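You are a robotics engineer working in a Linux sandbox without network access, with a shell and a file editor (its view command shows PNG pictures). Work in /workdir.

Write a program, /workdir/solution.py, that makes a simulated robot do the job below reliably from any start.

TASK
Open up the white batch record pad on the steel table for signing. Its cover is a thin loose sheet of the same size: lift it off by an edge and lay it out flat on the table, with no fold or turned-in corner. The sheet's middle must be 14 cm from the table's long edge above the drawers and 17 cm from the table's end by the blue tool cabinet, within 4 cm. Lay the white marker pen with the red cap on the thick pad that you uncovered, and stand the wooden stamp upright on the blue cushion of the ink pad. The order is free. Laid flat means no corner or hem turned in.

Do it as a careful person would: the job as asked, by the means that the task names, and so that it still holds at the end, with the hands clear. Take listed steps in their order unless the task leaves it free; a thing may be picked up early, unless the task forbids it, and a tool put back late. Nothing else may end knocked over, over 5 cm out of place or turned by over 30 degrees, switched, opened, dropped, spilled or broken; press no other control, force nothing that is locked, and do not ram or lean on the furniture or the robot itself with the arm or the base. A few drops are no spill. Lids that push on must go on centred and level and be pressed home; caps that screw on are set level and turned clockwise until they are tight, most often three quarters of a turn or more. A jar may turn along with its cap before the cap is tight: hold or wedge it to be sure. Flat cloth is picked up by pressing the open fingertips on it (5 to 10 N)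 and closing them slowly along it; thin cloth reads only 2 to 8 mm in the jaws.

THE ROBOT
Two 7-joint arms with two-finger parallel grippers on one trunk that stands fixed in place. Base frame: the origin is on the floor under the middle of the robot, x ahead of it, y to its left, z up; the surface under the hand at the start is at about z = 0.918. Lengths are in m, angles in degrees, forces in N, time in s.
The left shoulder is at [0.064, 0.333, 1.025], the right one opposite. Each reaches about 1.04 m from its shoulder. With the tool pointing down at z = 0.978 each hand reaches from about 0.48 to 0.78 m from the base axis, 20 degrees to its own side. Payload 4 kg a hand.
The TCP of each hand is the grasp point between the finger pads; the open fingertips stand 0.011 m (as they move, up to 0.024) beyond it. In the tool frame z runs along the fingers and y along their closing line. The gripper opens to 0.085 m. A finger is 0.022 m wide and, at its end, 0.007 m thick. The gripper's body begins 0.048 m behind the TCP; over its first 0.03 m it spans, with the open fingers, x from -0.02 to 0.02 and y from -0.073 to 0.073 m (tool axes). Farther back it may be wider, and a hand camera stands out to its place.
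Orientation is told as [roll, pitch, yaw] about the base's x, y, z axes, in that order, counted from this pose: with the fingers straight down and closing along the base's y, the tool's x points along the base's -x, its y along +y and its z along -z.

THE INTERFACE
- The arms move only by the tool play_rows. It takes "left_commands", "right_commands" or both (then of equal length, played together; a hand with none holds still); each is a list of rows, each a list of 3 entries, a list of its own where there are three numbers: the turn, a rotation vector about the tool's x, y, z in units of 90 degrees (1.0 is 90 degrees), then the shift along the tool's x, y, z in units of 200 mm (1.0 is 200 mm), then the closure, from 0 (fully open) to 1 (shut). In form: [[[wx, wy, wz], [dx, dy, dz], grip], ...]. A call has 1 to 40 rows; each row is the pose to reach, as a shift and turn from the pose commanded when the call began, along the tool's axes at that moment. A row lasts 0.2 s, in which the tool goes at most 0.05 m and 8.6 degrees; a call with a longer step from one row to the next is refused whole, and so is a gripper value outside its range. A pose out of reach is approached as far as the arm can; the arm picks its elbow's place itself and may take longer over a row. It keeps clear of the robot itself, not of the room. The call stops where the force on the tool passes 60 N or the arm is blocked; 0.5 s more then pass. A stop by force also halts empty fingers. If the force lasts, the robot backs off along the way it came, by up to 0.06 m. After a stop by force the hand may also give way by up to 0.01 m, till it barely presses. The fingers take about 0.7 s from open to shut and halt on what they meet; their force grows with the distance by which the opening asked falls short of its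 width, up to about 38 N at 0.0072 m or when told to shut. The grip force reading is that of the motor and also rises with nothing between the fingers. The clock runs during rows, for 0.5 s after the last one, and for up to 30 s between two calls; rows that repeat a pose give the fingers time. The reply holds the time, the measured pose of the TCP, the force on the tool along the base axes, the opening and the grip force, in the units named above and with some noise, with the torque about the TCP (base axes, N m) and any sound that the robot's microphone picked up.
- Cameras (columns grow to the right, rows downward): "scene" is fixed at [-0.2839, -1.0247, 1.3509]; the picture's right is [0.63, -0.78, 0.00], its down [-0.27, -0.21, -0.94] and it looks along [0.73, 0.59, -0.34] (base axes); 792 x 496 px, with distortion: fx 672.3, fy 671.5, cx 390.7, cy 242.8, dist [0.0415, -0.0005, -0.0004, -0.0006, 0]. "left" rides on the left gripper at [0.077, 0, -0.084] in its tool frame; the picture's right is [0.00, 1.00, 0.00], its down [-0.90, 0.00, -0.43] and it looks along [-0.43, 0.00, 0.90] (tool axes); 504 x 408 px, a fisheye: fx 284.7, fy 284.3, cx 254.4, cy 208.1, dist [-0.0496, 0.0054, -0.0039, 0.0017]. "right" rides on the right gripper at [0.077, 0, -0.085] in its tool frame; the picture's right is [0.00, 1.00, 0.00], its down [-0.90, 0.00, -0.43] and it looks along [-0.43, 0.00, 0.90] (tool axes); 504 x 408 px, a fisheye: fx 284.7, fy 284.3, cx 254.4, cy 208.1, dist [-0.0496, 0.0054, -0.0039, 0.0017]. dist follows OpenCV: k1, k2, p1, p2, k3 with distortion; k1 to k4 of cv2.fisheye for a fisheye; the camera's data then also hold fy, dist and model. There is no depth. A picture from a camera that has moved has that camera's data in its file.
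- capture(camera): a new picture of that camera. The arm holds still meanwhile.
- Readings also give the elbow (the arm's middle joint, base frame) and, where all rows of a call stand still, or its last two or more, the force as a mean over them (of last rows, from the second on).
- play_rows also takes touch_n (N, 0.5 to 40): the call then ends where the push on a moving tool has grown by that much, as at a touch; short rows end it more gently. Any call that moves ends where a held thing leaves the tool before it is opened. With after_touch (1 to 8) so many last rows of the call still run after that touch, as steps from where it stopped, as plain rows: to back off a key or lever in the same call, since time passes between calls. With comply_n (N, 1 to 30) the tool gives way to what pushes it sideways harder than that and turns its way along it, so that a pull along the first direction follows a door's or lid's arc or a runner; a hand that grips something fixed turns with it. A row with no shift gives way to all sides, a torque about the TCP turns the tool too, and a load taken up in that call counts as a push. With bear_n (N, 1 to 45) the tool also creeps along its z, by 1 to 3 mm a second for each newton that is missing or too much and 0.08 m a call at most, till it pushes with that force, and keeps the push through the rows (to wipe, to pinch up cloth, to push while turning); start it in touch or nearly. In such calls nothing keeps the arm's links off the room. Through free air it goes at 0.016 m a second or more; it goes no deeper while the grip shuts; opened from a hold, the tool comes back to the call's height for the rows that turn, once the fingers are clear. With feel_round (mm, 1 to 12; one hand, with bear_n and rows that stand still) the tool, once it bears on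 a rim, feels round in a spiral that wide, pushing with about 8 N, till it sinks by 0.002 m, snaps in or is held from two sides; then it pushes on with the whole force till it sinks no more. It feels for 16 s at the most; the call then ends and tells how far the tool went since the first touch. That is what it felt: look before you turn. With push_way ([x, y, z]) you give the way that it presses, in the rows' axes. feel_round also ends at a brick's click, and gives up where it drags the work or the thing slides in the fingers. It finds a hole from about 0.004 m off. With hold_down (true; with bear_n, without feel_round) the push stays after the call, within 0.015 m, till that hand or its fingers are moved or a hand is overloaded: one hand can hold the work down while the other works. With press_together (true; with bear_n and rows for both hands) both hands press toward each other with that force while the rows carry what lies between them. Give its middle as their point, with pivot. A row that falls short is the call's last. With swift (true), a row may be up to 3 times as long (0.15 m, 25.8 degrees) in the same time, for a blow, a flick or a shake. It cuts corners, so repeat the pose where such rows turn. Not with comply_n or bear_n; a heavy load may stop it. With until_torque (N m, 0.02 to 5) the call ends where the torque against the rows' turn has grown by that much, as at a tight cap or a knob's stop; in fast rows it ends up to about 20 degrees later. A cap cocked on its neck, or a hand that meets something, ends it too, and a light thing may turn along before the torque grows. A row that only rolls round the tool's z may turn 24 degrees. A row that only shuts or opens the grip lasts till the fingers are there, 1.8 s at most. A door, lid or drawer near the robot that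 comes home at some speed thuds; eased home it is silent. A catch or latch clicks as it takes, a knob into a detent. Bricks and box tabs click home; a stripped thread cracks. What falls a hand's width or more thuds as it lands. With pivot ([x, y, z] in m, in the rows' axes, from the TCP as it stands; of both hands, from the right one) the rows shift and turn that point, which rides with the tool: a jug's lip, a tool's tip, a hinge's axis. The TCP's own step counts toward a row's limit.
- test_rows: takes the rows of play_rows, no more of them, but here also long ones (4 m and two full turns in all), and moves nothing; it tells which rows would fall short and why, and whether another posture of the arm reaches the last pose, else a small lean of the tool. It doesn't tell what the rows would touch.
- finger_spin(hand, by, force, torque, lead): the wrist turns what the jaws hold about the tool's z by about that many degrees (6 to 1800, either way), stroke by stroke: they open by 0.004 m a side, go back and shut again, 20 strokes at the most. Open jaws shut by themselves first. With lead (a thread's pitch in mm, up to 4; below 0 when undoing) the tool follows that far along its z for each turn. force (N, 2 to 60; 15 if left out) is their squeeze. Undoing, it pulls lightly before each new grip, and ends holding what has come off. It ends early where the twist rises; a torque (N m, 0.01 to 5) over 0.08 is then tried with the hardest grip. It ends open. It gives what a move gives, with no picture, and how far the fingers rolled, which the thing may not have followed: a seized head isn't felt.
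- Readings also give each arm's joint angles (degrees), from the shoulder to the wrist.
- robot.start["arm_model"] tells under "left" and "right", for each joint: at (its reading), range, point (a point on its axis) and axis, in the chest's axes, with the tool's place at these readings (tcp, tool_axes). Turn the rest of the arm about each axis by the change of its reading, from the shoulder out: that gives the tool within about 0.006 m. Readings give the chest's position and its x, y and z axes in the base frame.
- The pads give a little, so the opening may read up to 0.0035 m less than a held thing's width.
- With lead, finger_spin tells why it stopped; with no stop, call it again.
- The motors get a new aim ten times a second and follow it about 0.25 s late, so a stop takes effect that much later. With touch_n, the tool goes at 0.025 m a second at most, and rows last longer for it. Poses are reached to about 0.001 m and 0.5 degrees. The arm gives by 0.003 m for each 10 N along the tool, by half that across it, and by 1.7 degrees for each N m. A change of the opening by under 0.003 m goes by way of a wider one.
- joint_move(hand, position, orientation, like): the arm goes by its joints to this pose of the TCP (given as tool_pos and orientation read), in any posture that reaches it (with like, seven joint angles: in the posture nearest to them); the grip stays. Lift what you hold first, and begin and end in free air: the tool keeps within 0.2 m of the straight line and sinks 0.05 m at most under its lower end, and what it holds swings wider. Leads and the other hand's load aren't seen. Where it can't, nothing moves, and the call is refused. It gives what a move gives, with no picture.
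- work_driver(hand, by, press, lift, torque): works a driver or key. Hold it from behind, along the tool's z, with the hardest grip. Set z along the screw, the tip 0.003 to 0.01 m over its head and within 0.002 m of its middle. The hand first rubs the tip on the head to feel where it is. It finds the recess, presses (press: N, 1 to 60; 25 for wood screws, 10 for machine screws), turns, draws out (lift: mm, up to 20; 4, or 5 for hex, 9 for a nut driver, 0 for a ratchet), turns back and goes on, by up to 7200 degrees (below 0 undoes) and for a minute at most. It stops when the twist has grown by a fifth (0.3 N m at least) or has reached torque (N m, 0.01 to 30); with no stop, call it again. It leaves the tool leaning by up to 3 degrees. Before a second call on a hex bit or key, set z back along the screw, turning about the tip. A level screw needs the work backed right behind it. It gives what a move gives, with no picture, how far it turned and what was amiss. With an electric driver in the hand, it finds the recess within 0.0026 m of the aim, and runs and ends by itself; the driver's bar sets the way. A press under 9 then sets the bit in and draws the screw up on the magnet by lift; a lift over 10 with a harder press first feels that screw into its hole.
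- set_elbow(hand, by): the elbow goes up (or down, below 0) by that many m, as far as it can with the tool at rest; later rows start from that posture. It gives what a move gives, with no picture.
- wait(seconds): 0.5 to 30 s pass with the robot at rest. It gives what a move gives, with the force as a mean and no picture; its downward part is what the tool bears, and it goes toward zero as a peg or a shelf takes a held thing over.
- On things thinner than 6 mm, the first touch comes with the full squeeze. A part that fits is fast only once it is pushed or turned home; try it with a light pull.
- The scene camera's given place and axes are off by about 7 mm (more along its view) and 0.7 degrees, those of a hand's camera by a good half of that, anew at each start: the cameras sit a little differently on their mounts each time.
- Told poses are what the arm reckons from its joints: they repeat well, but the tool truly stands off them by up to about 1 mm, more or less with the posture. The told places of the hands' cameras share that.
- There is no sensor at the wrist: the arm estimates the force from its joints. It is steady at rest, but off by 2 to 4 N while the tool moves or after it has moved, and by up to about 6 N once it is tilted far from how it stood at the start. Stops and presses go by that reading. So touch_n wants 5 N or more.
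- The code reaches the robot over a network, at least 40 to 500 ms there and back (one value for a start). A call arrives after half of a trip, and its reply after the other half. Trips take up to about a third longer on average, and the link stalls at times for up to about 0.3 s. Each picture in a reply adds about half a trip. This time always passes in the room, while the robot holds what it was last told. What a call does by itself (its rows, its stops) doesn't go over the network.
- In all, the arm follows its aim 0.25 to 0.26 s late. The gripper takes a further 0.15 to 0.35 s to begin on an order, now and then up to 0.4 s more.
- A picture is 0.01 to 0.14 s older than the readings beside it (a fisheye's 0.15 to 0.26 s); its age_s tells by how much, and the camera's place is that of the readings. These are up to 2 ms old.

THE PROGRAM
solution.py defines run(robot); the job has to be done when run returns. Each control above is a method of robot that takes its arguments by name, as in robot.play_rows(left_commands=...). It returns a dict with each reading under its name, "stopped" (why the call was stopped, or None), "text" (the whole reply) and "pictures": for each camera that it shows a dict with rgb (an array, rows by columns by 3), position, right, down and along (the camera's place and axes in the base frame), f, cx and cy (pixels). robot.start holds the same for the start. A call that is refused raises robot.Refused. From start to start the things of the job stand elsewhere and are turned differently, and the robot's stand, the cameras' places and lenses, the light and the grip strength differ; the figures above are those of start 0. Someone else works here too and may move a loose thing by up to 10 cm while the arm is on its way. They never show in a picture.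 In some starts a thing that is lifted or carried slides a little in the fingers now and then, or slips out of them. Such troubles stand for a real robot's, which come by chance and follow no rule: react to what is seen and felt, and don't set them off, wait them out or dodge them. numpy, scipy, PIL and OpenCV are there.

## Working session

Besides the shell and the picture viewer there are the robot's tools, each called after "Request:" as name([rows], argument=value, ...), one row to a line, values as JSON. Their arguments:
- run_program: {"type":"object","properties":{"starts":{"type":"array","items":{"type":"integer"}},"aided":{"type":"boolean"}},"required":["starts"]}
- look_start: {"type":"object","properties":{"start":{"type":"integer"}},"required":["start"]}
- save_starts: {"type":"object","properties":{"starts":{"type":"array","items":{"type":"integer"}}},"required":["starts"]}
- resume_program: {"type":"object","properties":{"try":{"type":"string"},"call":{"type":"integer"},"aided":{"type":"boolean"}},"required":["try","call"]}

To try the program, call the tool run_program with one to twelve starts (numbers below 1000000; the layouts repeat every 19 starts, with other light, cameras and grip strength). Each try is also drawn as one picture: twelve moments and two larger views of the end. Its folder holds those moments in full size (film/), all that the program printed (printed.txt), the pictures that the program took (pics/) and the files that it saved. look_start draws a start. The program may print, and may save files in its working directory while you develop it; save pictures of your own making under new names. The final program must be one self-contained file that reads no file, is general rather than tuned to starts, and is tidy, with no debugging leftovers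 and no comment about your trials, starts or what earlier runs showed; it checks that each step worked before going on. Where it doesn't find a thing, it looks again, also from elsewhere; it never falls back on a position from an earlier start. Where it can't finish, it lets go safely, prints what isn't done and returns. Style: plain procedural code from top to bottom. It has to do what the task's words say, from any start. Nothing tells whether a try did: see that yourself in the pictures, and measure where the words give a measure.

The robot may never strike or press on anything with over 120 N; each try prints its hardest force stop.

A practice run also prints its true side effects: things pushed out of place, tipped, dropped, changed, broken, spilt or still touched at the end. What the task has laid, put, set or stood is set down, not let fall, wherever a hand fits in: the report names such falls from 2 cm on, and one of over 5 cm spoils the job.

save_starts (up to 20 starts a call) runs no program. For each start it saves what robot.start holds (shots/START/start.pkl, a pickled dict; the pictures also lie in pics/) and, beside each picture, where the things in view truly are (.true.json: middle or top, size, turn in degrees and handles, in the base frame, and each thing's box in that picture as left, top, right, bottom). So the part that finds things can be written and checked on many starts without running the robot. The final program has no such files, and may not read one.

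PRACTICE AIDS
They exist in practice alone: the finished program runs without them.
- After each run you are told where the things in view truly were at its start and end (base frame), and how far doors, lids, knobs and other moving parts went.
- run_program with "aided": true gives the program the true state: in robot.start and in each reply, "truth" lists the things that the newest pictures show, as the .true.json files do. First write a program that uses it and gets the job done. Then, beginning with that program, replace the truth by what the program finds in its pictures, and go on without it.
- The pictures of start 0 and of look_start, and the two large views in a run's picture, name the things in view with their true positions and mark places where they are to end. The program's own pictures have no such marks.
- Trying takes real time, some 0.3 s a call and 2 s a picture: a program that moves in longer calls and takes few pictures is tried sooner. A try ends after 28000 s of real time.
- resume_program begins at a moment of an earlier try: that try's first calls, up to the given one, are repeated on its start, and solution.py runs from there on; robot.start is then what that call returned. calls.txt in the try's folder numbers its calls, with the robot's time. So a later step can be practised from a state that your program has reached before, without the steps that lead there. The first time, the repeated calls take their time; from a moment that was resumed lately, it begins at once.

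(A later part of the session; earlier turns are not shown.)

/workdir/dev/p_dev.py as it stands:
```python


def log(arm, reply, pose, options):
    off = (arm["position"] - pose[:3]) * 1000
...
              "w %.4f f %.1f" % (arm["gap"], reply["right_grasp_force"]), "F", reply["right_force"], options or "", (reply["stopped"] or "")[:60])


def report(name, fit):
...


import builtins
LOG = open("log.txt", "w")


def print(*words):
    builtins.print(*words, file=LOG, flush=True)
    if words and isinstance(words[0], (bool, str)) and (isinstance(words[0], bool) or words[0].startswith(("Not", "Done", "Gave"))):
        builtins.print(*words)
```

```bash
cd /workdir; ls; ls dev; cat dev/build.sh
```

```text
dev
pics
runs
shots
solution.py
start0
a.png
build.sh
cases.pkl
e1.py
e10.py
e11.py
e12.py
e13.py
e14.py
e15.py
e16.py
e2.py
e3.py
e4.py
e5.py
e6.py
e7.py
e8.py
e9.py
k1.py
k2.py
kin.py
lib0.py
m.png
m2.png
mont.py
off.py
p_dev.py
p_head.py
p_job.py
p_move.py
p_see.py
rights.png
scenes_a.png
scenes_b.png
scenes_c.png
sol_018.py
t1.py
t10.py
t2.py
t3.py
t4.py
t5.py
t6.py
t7.py
t8.py
t9.py
vis0.py
#!/bin/bash
# build.sh [final]
cd /workdir
if [ "$1" = final ]; then cat dev/p_head.py dev/p_see.py dev/p_move.py dev/p_job.py | grep -v '# DEV$' > solution.py
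else cat dev/p_head.py dev/p_see.py dev/p_dev.py dev/p_move.py dev/p_job.py > solution.py; fi
python3 -c "import ast;ast.parse(open('/workdir/solution.py').read())" && wc -l solution.py
```

```bash
cd /workdir; cat dev/p_head.py dev/p_see.py
```

```text
"""Open the batch record pad, stand the stamp on the ink cushion and lay the marker on the pad.

The right hand does the work and finds everything with its own camera. A pinch would crease
the cover, so it is eased a little over the pad's side and taken flat by that edge.
Lengths are in m, angles in degrees, places in the base frame.
"""
import cv2
import numpy as np
from scipy.optimize import minimize
from scipy.spatial.transform import Rotation

TABLE_Z = 0.918
PAD_Z = TABLE_Z + 0.007
CUSHION_Z = TABLE_Z + 0.014
LOOK_Z, SURVEY_Z = TABLE_Z + 0.17, TABLE_Z + 0.25
GOAL_FROM_EDGE, GOAL_FROM_END = 0.14, 0.17
SHEET_LONG, SHEET_SHORT, STRIPE_OFFSET = 0.148, 0.105, 0.0495
OVERHANG, ASIDE = 0.014, 0.03  # how far the cover is eased toward the robot and to its right
PEN_RADIUS = 0.009
KNOB_HEIGHT, KNOB_RADIUS = 0.062, 0.0155

# How the stamp can rest: its spin about its own axis, the tilt of that axis and the height of its knob.
UPRIGHT = (0, 0, KNOB_HEIGHT)
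FALLEN = ((90, 90, KNOB_RADIUS), (0, 110, KNOB_RADIUS))

# Flat patterns in mm, along and across the thing: half the window, then boxes with their strength.
PRINT = ((73, 52), [(-74, 74, 46.5, 52.5, 0.5), (-67, 6, 33.5, 41, 0.55), (-67, 22, 24, 29.5, 0.35),
                    (-67, 67, 17.5, 18.5, 0.25), (-67, -20, 11, 14.5, 0.15), (-67, 67, -40.5, -39.5, 0.25)])
PEN = ((76, 17), [(18, 68, -9, 9, 1.0), (-68, -59, -8, 8, 1.0)])
CUSHION = ((58, 39), [(-49, 49, -30, 30, 1.0)])

# What the open fingers hide of a hand picture: one half of it, in focal lengths from its centre.
FINGER_OUTLINE = [(0.0, 0.50), (0.26, 0.50), (0.30, 0.44), (0.255, 0.32), (0.265, 0.10), (0.44, 0.10),
                  (0.60, 0.24), (0.74, 0.29), (1.0, 0.52), (1.0, 1.0), (0.0, 1.0)]
OPEN = 0.085
DOWN = np.diag([-1.0, 1.0, -1.0])
UP = np.array([0.0, 0.0, 1.0])


# ---------------------------------------------------------------- pictures

def heading(angle):
    return np.array([np.cos(np.radians(angle)), np.sin(np.radians(angle))])


def wrap(angle, period=360.0):
    return (angle + period / 2) % period - period / 2


def at_height(xy, z):
    xy = np.asarray(xy, float)
    return np.concatenate([xy, np.full(xy.shape[:-1] + (1,), z)], axis=-1)


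def band(value, low, high):
    """0 up to low, 1 from high on, a ramp between."""
    return np.clip((value - low) / (high - low), 0, 1)


def apart(one, other):
    return np.linalg.norm(one["xy"] - other["xy"])


def best_first(fits):
    return sorted(fits, key=lambda fit: -fit["score"])


def make_view(picture, width):
    """A hand picture with its colour cast taken out and one layer for each colour looked for."""
    view = dict(picture)
    rgb = np.asarray(picture["rgb"], np.float32)
    rows, cols = np.indices(rgb.shape[:2])
    seen = (np.hypot(cols - view["cx"], rows - view["cy"]) < 0.95 * view["f"]).astype(np.uint8)
    for side in (-1, 1):
        for inward in np.linspace(0, 3.6 * (OPEN - width), 4):
            outline = (np.array(FINGER_OUTLINE) - [inward, 0]) * [side * view["f"], view["f"]]
            cv2.fillPoly(seen, [(outline + [view["cx"], view["cy"]]).round().astype(np.int32)], 0)
    pixels = rgb[seen > 0]
    pixels = pixels[(pixels.max(axis=1) < 254) & (pixels.min(axis=1) > 30)]
    tint = np.median(pixels / pixels.mean(axis=1, keepdims=True), axis=0)
    even = cv2.GaussianBlur(rgb, (0, 0), 0.7) / np.float32(tint)
    hue, saturation, value = cv2.split(cv2.cvtColor(even / 255, cv2.COLOR_RGB2HSV))
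    coloured = band(saturation, 0.18, 0.35) * band(value, 0.10, 0.18) * seen
    shade = np.log(even[..., 0] + 20)
    paper = cv2.morphologyEx(shade, cv2.MORPH_CLOSE, cv2.getStructuringElement(cv2.MORPH_ELLIPSE, (17, 17)))
    blueness = (even[..., 2] - even[..., 0]) / np.median(pixels)
    view["seen"] = seen
    view["grey"] = np.log(even.mean(axis=2) + 20)
    view["ink"] = band(cv2.GaussianBlur(paper - shade, (0, 0), 1.0), 0.03, 0.28) * seen
    view["blue"] = band(-abs(hue - 222), -24, -16) * band(blueness, 0.12, 0.3) * seen
    view["red"] = band(-abs(wrap(hue - 357)), -18, -12) * coloured
    view["wood"] = band(-abs(hue - 32), -14, -8) * coloured
    view["bare"] = seen * (cv2.dilate(view["red"] + view["wood"], np.ones((9, 9), np.uint8)) < 0.5)
    return view


def project(view, points):
    """Pixels at which the fisheye shows these points."""
    rays = np.asarray(points, float) - view["position"]
    x, y, z = rays @ view["right"], rays @ view["down"], rays @ view["along"]
    radius = np.maximum(np.hypot(x, y), 1e-9)
    angle = np.minimum(np.arctan2(radius, z), 1.4)
    scale = angle * np.polyval([*view["dist"][::-1], 1.0], angle ** 2) / radius
    return np.stack([view["cx"] + view["f"] * x * scale, view["cy"] + view["fy"] * y * scale], axis=-1)


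def back_project(view, pixel, z):
    """Where the ray through a pixel meets the level plane at z; None if it is too flat."""
    x, y = (pixel[0] - view["cx"]) / view["f"], (pixel[1] - view["cy"]) / view["fy"]
    radius = max(np.hypot(x, y), 1e-9)
    angle = radius
    for _ in range(6):
        angle = radius / np.polyval([*view["dist"][::-1], 1.0], angle ** 2)
    ray = np.sin(angle) * (x * view["right"] + y * view["down"]) / radius + np.cos(angle) * view["along"]
    if ray[2] > -0.4:
        return None
    return (view["position"] + ray * (z - view["position"][2]) / ray[2])[:2]


def grid(centre, angle, half, step):
    """Points of a level rectangle: columns run along angle, rows across it."""
    along, across = (np.arange(-round(h / step), round(h / step) + 1) * step for h in half)
    return centre + along[None, :, None] * heading(angle) + across[:, None, None] * heading(angle + 90)


def sample(view, layer, xy, z):
    pixels = project(view, at_height(xy, z)).astype(np.float32)
    return cv2.remap(np.asarray(view[layer], np.float32), pixels, None, cv2.INTER_LINEAR)


def draw_pattern(pattern, step):
    half, boxes = pattern
    points = grid(np.zeros(2), 0, np.array(half) / 1000, step) * 1000
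    image = np.zeros(points.shape[:2], np.float32)
    soft = 1000 * step
    for u0, u1, v0, v1, strength in boxes:
        along = band(points[..., 0], u0 - soft, u0 + soft) - band(points[..., 0], u1 - soft, u1 + soft)
        across = band(points[..., 1], v0 - soft, v0 + soft) - band(points[..., 1], v1 - soft, v1 + soft)
        image += strength * along * across
    return image


def likeness(a, b):
    a, b = a - a.mean(), b - b.mean()
    return float((a * b).sum() / np.sqrt(((a * a).sum() + 1e-3 * a.size) * (b * b).sum() + 1e-9))


def climb(score, xy, angle):
    """The best place and turn near a first guess."""
    first = np.array([xy[0], xy[1], angle])
    simplex = first + np.vstack([np.zeros(3), np.diag([0.004, 0.004, 5.0])])
    best = minimize(lambda q: -score(q[:2], q[2]), first, method="Nelder-Mead",
                    options=dict(initial_simplex=simplex, maxfev=130))
    return dict(xy=best.x[:2], angle=wrap(best.x[2]), score=-best.fun)


def fit_pattern(view, layer, pattern, z, guess, mask="seen"):
    """The best fit of a flat pattern near a guess, judged where the mask leaves it in sight."""
    half, drawn = np.array(pattern[0]) / 1000, draw_pattern(pattern, 0.0015)

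    def score(xy, angle):
        points = grid(xy, angle, half, 0.0015)
        shown = sample(view, mask, points, z) > 0.5
        if shown.mean() < 0.25:
            return 0.0
        return likeness(sample(view, layer, points, z)[shown], drawn[shown])
    return climb(score, guess["xy"], guess["angle"])


def match_pattern(view, layer, pattern, z, least):
    """All places where a flat pattern lies in full view at height z, the likest first."""
    step, reach = 0.003, 0.33
    centre = back_project(view, (view["cx"], view["cy"] - 0.2 * view["f"]), z)
    points = grid(centre, 0, (reach, reach), step / 2)
    plan = cv2.GaussianBlur(sample(view, layer, points, z), (0, 0), 1.2)[::2, ::2]
    middle = len(plan) // 2
    drawn = draw_pattern(pattern, step)
    drawn = (drawn - drawn.mean()) / np.linalg.norm(drawn - drawn.mean())
    guesses = []
    for angle in range(0, 360, 6):
        turned = cv2.warpAffine(plan, cv2.getRotationMatrix2D((middle, middle), angle, 1), plan.shape)
        mean, square = (cv2.blur(image, drawn.shape[::-1]) for image in (turned, turned * turned))
        scores = cv2.filter2D(turned, -1, drawn) / np.sqrt((abs(square - mean * mean) + 2e-3) * drawn.size)
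        _, score, _, (col, row) = cv2.minMaxLoc(scores)
        xy = centre + step * ((col - middle) * heading(angle) + (row - middle) * heading(angle + 90))
        guesses.append(dict(xy=xy, angle=angle, score=score))
    tried, found = [], []
    for guess in best_first(guesses):
        if guess["score"] < least - 0.15 or len(tried) == 5:
            break
        if any(apart(guess, other) < 0.02 and abs(wrap(guess["angle"] - other["angle"])) < 40 for other in tried):
            continue
        tried.append(guess)
        fit = fit_pattern(view, layer, pattern, z, guess)
        window = grid(fit["xy"], fit["angle"], np.array(pattern[0]) / 1000, 0.005)
        if fit["score"] > least and sample(view, "seen", window, z).mean() > 0.92:
            found.append(fit)
    return best_first(found)


def find_prints(view, z=PAD_Z):
    """Printed faces, of the cover or of the pad. The blue stripe lies toward angle + 90."""
    prints, text = [], draw_pattern(PRINT, 0.0015)[4:-7]
    for fit in match_pattern(view, "ink", PRINT, z, 0.72):
        face = sample(view, "ink", grid(fit["xy"], fit["angle"], np.array(PRINT[0]) / 1000, 0.0015), z)
        stripe = grid(fit["xy"] + STRIPE_OFFSET * heading(fit["angle"] + 90), fit["angle"], (0.065, 0.001), 0.001)
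        if likeness(face[4:-7], text) > 0.5 and sample(view, "blue", stripe, z).mean() > 0.15:
            prints.append(fit)
    return prints


def measure_overhang(view, cover):
    """How far the cover juts over the pad's near side, by the pad's stripe at its left; None if that is hidden."""
    facing = wrap(cover["angle"] + 90, 180)
    in_line = cover["xy"] - STRIPE_OFFSET * heading(cover["angle"] + 90)
    beside = grid(in_line + (SHEET_LONG / 2 + 0.011) * heading(facing + 90), facing, (0.04, 0.004), 0.001)
    blue = np.maximum(sample(view, "blue", beside, PAD_Z).mean(axis=0) - 0.1, 0)
    if blue.sum() < 0.5:
        return None
    return np.average((beside.mean(axis=0) - in_line) @ heading(facing), weights=blue)


def find_cushions(view):
    return match_pattern(view, "blue", CUSHION, CUSHION_Z, 0.8)


def find_pens(view, rests_on=TABLE_Z):
    """Markers, known by the red cap, which lies toward angle, the pale barrel and the red tail."""
    z = rests_on + PEN_RADIUS
    pens = []
    for pen in match_pattern(view, "red", PEN, z, 0.7):
        tail, barrel = (grid(pen["xy"] + offset * heading(pen["angle"]), pen["angle"], half, 0.002)
                        for offset, half in ((-0.064, (0.004, 0.004)), (-0.02, (0.03, 0.004))))
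        pale = np.median(sample(view, "grey", barrel, z)) > np.median(view["grey"][view["seen"] > 0]) - 0.3
        if pale and sample(view, "red", tail, z).mean() > 0.25:
            pens.append(pen)
    return pens


def stamp_parts(pose):
    """The stamp's wood as convex bodies (block, neck, knob) resting in this pose, from the spot under its knob."""
    def rings(profile):
        return np.array([[*(radius * heading(a)), z] for z, radius in profile for a in range(0, 360, 30)])
    block = np.array([[x, y, z] for x in (-0.0305, 0.0305) for y in (-0.0135, 0.0135) for z in (0.004, 0.019)])
    ball = [(KNOB_HEIGHT + KNOB_RADIUS * heading(a)[1], KNOB_RADIUS * heading(a)[0]) for a in range(-20, 91, 22)]
    spin, tilt, knob_height = pose
    turn = Rotation.from_euler("zy", [spin, -tilt], degrees=True)
    return [turn.apply(part - KNOB_HEIGHT * UP) + knob_height * UP
            for part in (block, rings([(0.019, 0.008), (0.038, 0.007)]), rings([(0.038, 0.007)] + ball))]


def stamp_overlap(view, parts, xy, angle, z):
    """How well the outline of a stamp placed so agrees with the wood in the picture."""
    turn = Rotation.from_euler("z", angle, degrees=True).as_matrix()
    outlines = [project(view, part @ turn.T + at_height(xy, z)) for part in parts]
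    corner = np.floor(np.vstack(outlines).min(axis=0)).astype(int) - 8
    size = np.ceil(np.vstack(outlines).max(axis=0)).astype(int) + 8 - corner
    if size.max() > 300:
        return 0.0
    shape = np.zeros(size[::-1], np.uint8)
    for outline in outlines:
        hull = cv2.convexHull(((outline - corner) * 16).round().astype(np.int32))
        cv2.fillConvexPoly(shape, hull, 255, cv2.LINE_AA, 4)
    around = cv2.dilate(shape, np.ones((13, 13), np.uint8)) > 0
    shape = band(cv2.GaussianBlur(shape.astype(np.float32), (0, 0), 1.0), 130, 255)
    wood = cv2.warpAffine(np.asarray(view["wood"], np.float32), np.float32([[1, 0, -corner[0]], [0, 1, -corner[1]]]),
                          tuple(int(n) for n in size)) * around
    both = (wood * shape).sum()
    return float(both / ((wood * wood).sum() + (shape * shape).sum() - both + 1e-6))


def fit_stamp(view, pixel, pose, rests_on):
    """The best place and turn for a stamp in this pose whose wood shows round this pixel."""
    parts = stamp_parts(pose)
    middle = np.mean([parts[0].mean(axis=0), parts[2].mean(axis=0)], axis=0)
    xy = back_project(view, pixel, rests_on + middle[2])
    if xy is None:
        return dict(score=0.0)

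    def overlap(place, angle):
        return stamp_overlap(view, parts, place, angle, rests_on)
    guesses = [(place - middle[0] * heading(angle), angle) for place in grid(xy, 0, (0.01, 0.01), 0.01).reshape(-1, 2)
               for angle in range(0, 180 if pose == UPRIGHT else 360, 30)]
    guesses.sort(key=lambda guess: -overlap(*guess))
    return dict(best_first(climb(overlap, *guess) for guess in guesses[:3])[0], fallen=pose != UPRIGHT)


def find_stamps(view, rests_on=TABLE_Z):
    """Stamps, placed by their knob. An upright block runs along angle; a fallen one lies toward it."""
    count, _, stats, middles = cv2.connectedComponentsWithStats((view["wood"] > 0.5).astype(np.uint8))
    stamps = []
    for blob in sorted(range(1, count), key=lambda i: -stats[i, cv2.CC_STAT_AREA])[:3]:
        if stats[blob, cv2.CC_STAT_AREA] > 200:
            fits = [fit_stamp(view, middles[blob], UPRIGHT, rests_on)]
            if 0.3 < fits[0]["score"] < 0.9:
                fits += [fit_stamp(view, middles[blob], pose, rests_on) for pose in FALLEN]
            stamps.append(best_first(fits)[0])
    return best_first(stamp for stamp in stamps if stamp["score"] > 0.7)


def first_line(view, origin, outward, half_length, nearest):
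    """The first long straight edge in the table's plane that is met on the way from origin outward."""
    step, reach = 0.002, 0.55
    turns = np.arange(-10, 10.1, 0.5)
    profiles = []
    for turn in turns:
        points = grid(origin + reach / 2 * heading(outward + turn), outward + turn, (reach / 2, half_length), step)
        grey = cv2.blur(sample(view, "grey", points, TABLE_Z), (1, 9))
        seen = cv2.erode(sample(view, "seen", points, TABLE_Z), np.ones((11, 9), np.uint8)) > 0.99
        sharp = abs(grey - cv2.GaussianBlur(grey, (9, 1), 2.0)) * seen
        profiles.append(np.percentile(cv2.blur(sharp, (3, 1)), 30, axis=0))
    profiles = np.array(profiles)
    profiles[:, :round(nearest / step)] = 0
    strong = np.flatnonzero(profiles.max(axis=0) > max(0.006, 3.5 * np.median(profiles[profiles > 0])))
    if not len(strong):
        return None
    close = profiles[:, strong[0]:strong[0] + 6]
    row, col = np.unravel_index(close.argmax(), close.shape)
    return (strong[0] + col) * step, outward + turns[row]


def find_sheet_goal(view, pad):
    """The cover's goal, measured from the table's edge at the robot's side and from its right-hand end."""
    edge = first_line(view, pad["xy"] + [0, -0.08], 180, 0.14, 0.06)
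    if edge is None:
        return None
    distance, outward = edge
    on_line = pad["xy"] + [0, -0.08] + (distance - GOAL_FROM_EDGE) * heading(outward)
    end = first_line(view, on_line + 0.03 * heading(outward), outward + 90, 0.09, 0.12)
    if end is None or abs(wrap(end[1] - outward - 90)) > 4:
        return None
    return dict(xy=on_line + (end[0] - GOAL_FROM_END) * heading(outward + 90), angle=wrap(outward + 90))


def find_obstacles(views):
    """Points on whatever stands up from the table: where four views in a row agree at one height."""
    step, window = 0.002, (7, 7)
    places = np.array([view["position"][:2] for view in views])
    low, high = places.min(axis=0) - [0.25, 0.12], places.max(axis=0) + [0.3, 0.2]
    points = grid((low + high) / 2, 0, (high - low) / 2, step)
    heights = TABLE_Z + np.arange(-0.01, 0.125, 0.005)
    agreement = np.zeros((len(heights), *points.shape[:2]), np.float32)
    for level, z in enumerate(heights):
        patches = []
        for view in views:
            grey = sample(view, "grey", points, z)
            detail = cv2.GaussianBlur(grey, (0, 0), 0.7) - cv2.GaussianBlur(grey, (0, 0), 2.0)
            detail *= cv2.erode(sample(view, "seen", points, z), np.ones((9, 9), np.uint8)) > 0.99
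            patches.append((detail, np.sqrt(abs(cv2.blur(detail * detail, window)) + 1e-4)))
        near, far = ([cv2.blur(a[0] * b[0], window) / (a[1] * b[1]) for a, b in zip(patches, patches[gap:])]
                     for gap in (1, 2))
        agreement[level] = np.min([near[:-2], near[1:-1], near[2:], far[:-1], far[1:]], axis=0).max(axis=0)
    tops = heights[agreement.argmax(axis=0)]
    tall = (agreement.max(axis=0) > 0.62) & (tops > TABLE_Z + 0.033)
    return np.dstack([points, tops])[::2, ::2][tall[::2, ::2]]
```

```bash
cd /workdir; cat dev/p_dev.py dev/p_move.py
```

```text
def log(arm, reply, pose, options):
    off = (arm["position"] - pose[:3]) * 1000
    if reply["stopped"] or options or np.linalg.norm(off) > 2.5 or pose[6] < 0.001 or abs(wrap(arm["yaw"] - pose[3])) > 1.5:
        print("  t%.0f" % reply["t"], arm["position"].round(4).tolist(), "off", off.round(1).tolist(), "yaw %.0f lean %.0f p %.0f" % (arm["yaw"], arm["lean"], arm["pitch"]),
              "w %.4f f %.1f" % (arm["gap"], reply["right_grasp_force"]), "F", reply["right_force"], options or "", (reply["stopped"] or "")[:60])


def report(name, fit):
    print(name, fit["xy"].round(4).tolist(), "%.1f" % fit["angle"], "%.2f" % fit["score"], "FALLEN" if fit.get("fallen") else "")


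import builtins
LOG = open("log.txt", "w")


def print(*words):
    builtins.print(*words, file=LOG, flush=True)
    if words and isinstance(words[0], (bool, str)) and (isinstance(words[0], bool) or words[0].startswith(("Not", "Done", "Gave"))):
        builtins.print(*words)


# ---------------------------------------------------------------- the arm

def tool_axes(yaw, lean=0.0, pitch=0.0):
    """Fingers down, turned by yaw, then pitched about their closing line or leaned across it."""
    return Rotation.from_euler("ZYX", [yaw, pitch, -lean], degrees=True).as_matrix() @ DOWN


def tip_length(width):
    """How far the fingertips stand beyond the TCP at this opening."""
    return np.sqrt(0.057 ** 2 - (width / 2 - 0.006) ** 2) - 0.033


def wrist_yaws(angle):
    """The yaws that put the tool's x on the line of angle and that the wrist can take anywhere."""
    return [yaw for yaw in (angle % 180, angle % 180 + 180) if 55 <= yaw <= 305]


def bearing(xy):
    """The direction of a place from the right shoulder."""
    return np.degrees(np.arctan2(xy[1] + 0.333, xy[0] - 0.064))


def note(arm, reply, yaw_asked):
    roll, pitch, yaw = reply["right_orientation"]
    arm.update(position=np.array(reply["right_tool_pos"], float), yaw=yaw_asked + wrap(yaw - yaw_asked), lean=-roll,
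               pitch=pitch, axes=tool_axes(yaw, -roll, pitch), gap=reply["right_grip_width"])


def move(arm, *stops, **options):
    """Take the right hand through the stops; False if it was stopped on the way.

    A stop names what changes of position, yaw, lean, pitch and width, and may set the step of
    a row or the least number of rows. An empty stop is a short rest.
    """
    names = ("yaw", "lean", "pitch", "width")
    now, poses = np.array([*arm["position"], *(arm[name] for name in names)]), []
    for stop in stops:
        then = np.array([*stop.get("position", now[:3]), *(stop.get(name, old) for name, old in zip(names, now[3:]))])
        count = max(stop.get("rows", 1), np.linalg.norm(then[:3] - now[:3]) / stop.get("step", 0.035),
                    abs(then[3:6] - now[3:6]).sum() / 7.5)
        poses += list(np.linspace(now, then, int(np.ceil(count)) + 1)[1:])
        now = then
    for first in range(0, len(poses), 40):
        rows = []
        for *position, yaw, lean, pitch, width in poses[first:first + 40]:
            turn = Rotation.from_matrix(arm["axes"].T @ tool_axes(yaw, lean, pitch)).as_rotvec(degrees=True) / 90
            shift = (position - arm["position"]) @ arm["axes"] / 0.2
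            rows.append([turn.tolist(), shift.tolist(), float(np.clip(1 - width / OPEN, 0, 1))])
        reply = arm["robot"].play_rows(right_commands=rows, **options)
        note(arm, reply, yaw)
        arm["width"] = width
        log(arm, reply, poses[first:first + 40][-1], options)  # DEV
        if reply["stopped"]:
            return False
    return True


def take_posture(arm, xy, z):
    """Go by the joints to a posture with the elbow up and out, from which every later pose is in reach."""
    like = [float(angle) for angle in (bearing(xy) - 10, 14, -5, 100, 0, 70, -90 - bearing(xy))]
    position = at_height(xy, z).tolist()
    note(arm, arm["robot"].joint_move(hand="right", position=position, orientation=[0, 0, 90], like=like), 90)


def rise(arm):
    """Straight up, clear of everything on the table."""
    if arm["position"][2] < LOOK_Z - 0.005:
        move(arm, dict(position=at_height(arm["position"][:2], LOOK_Z), step=0.025))


def look(arm):
    picture = dict(arm["robot"].capture(camera="right")["pictures"]["right"])
    for key in ("position", "right", "down", "along", "dist"):
        picture[key] = np.array(picture[key], float)
    picture["position"] += arm["axes"] @ arm["camera_shift"]
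    return make_view(picture, arm["gap"])


def look_from(arm, xy, yaw, z=LOOK_Z):
    """Hold the open hand over a place and take a picture."""
    rise(arm)
    move(arm, dict(position=at_height(xy, z), yaw=yaw, lean=0, pitch=0, width=OPEN), {})
    return look(arm)


def touch_down(arm, z, depth):
    """Sink till something at the TCP's height z is felt, by depth more at the most; True if it was felt."""
    return not move(arm, dict(position=at_height(arm["position"][:2], z - depth), step=0.0015), touch_n=5)


def search(arm, find, name, last=None):
    """Look for a thing round where it was last seen, then over the whole table from two sides."""
    nearby = [] if last is None else [(np.minimum(last["xy"], [0.58, 0.0]), yaw) for yaw in (90, 180, 270)]
    everywhere = [((x, y), yaw) for yaw in (90, 200) for y in np.arange(-0.05, -0.8, -0.18) for x in (0.38, 0.55)]
    for xy, yaw in nearby + everywhere:
        found = find(look_from(arm, xy, yaw, SURVEY_Z))
        if found:
            return found[0]
    raise RuntimeError(f"the {name} was not found")
```

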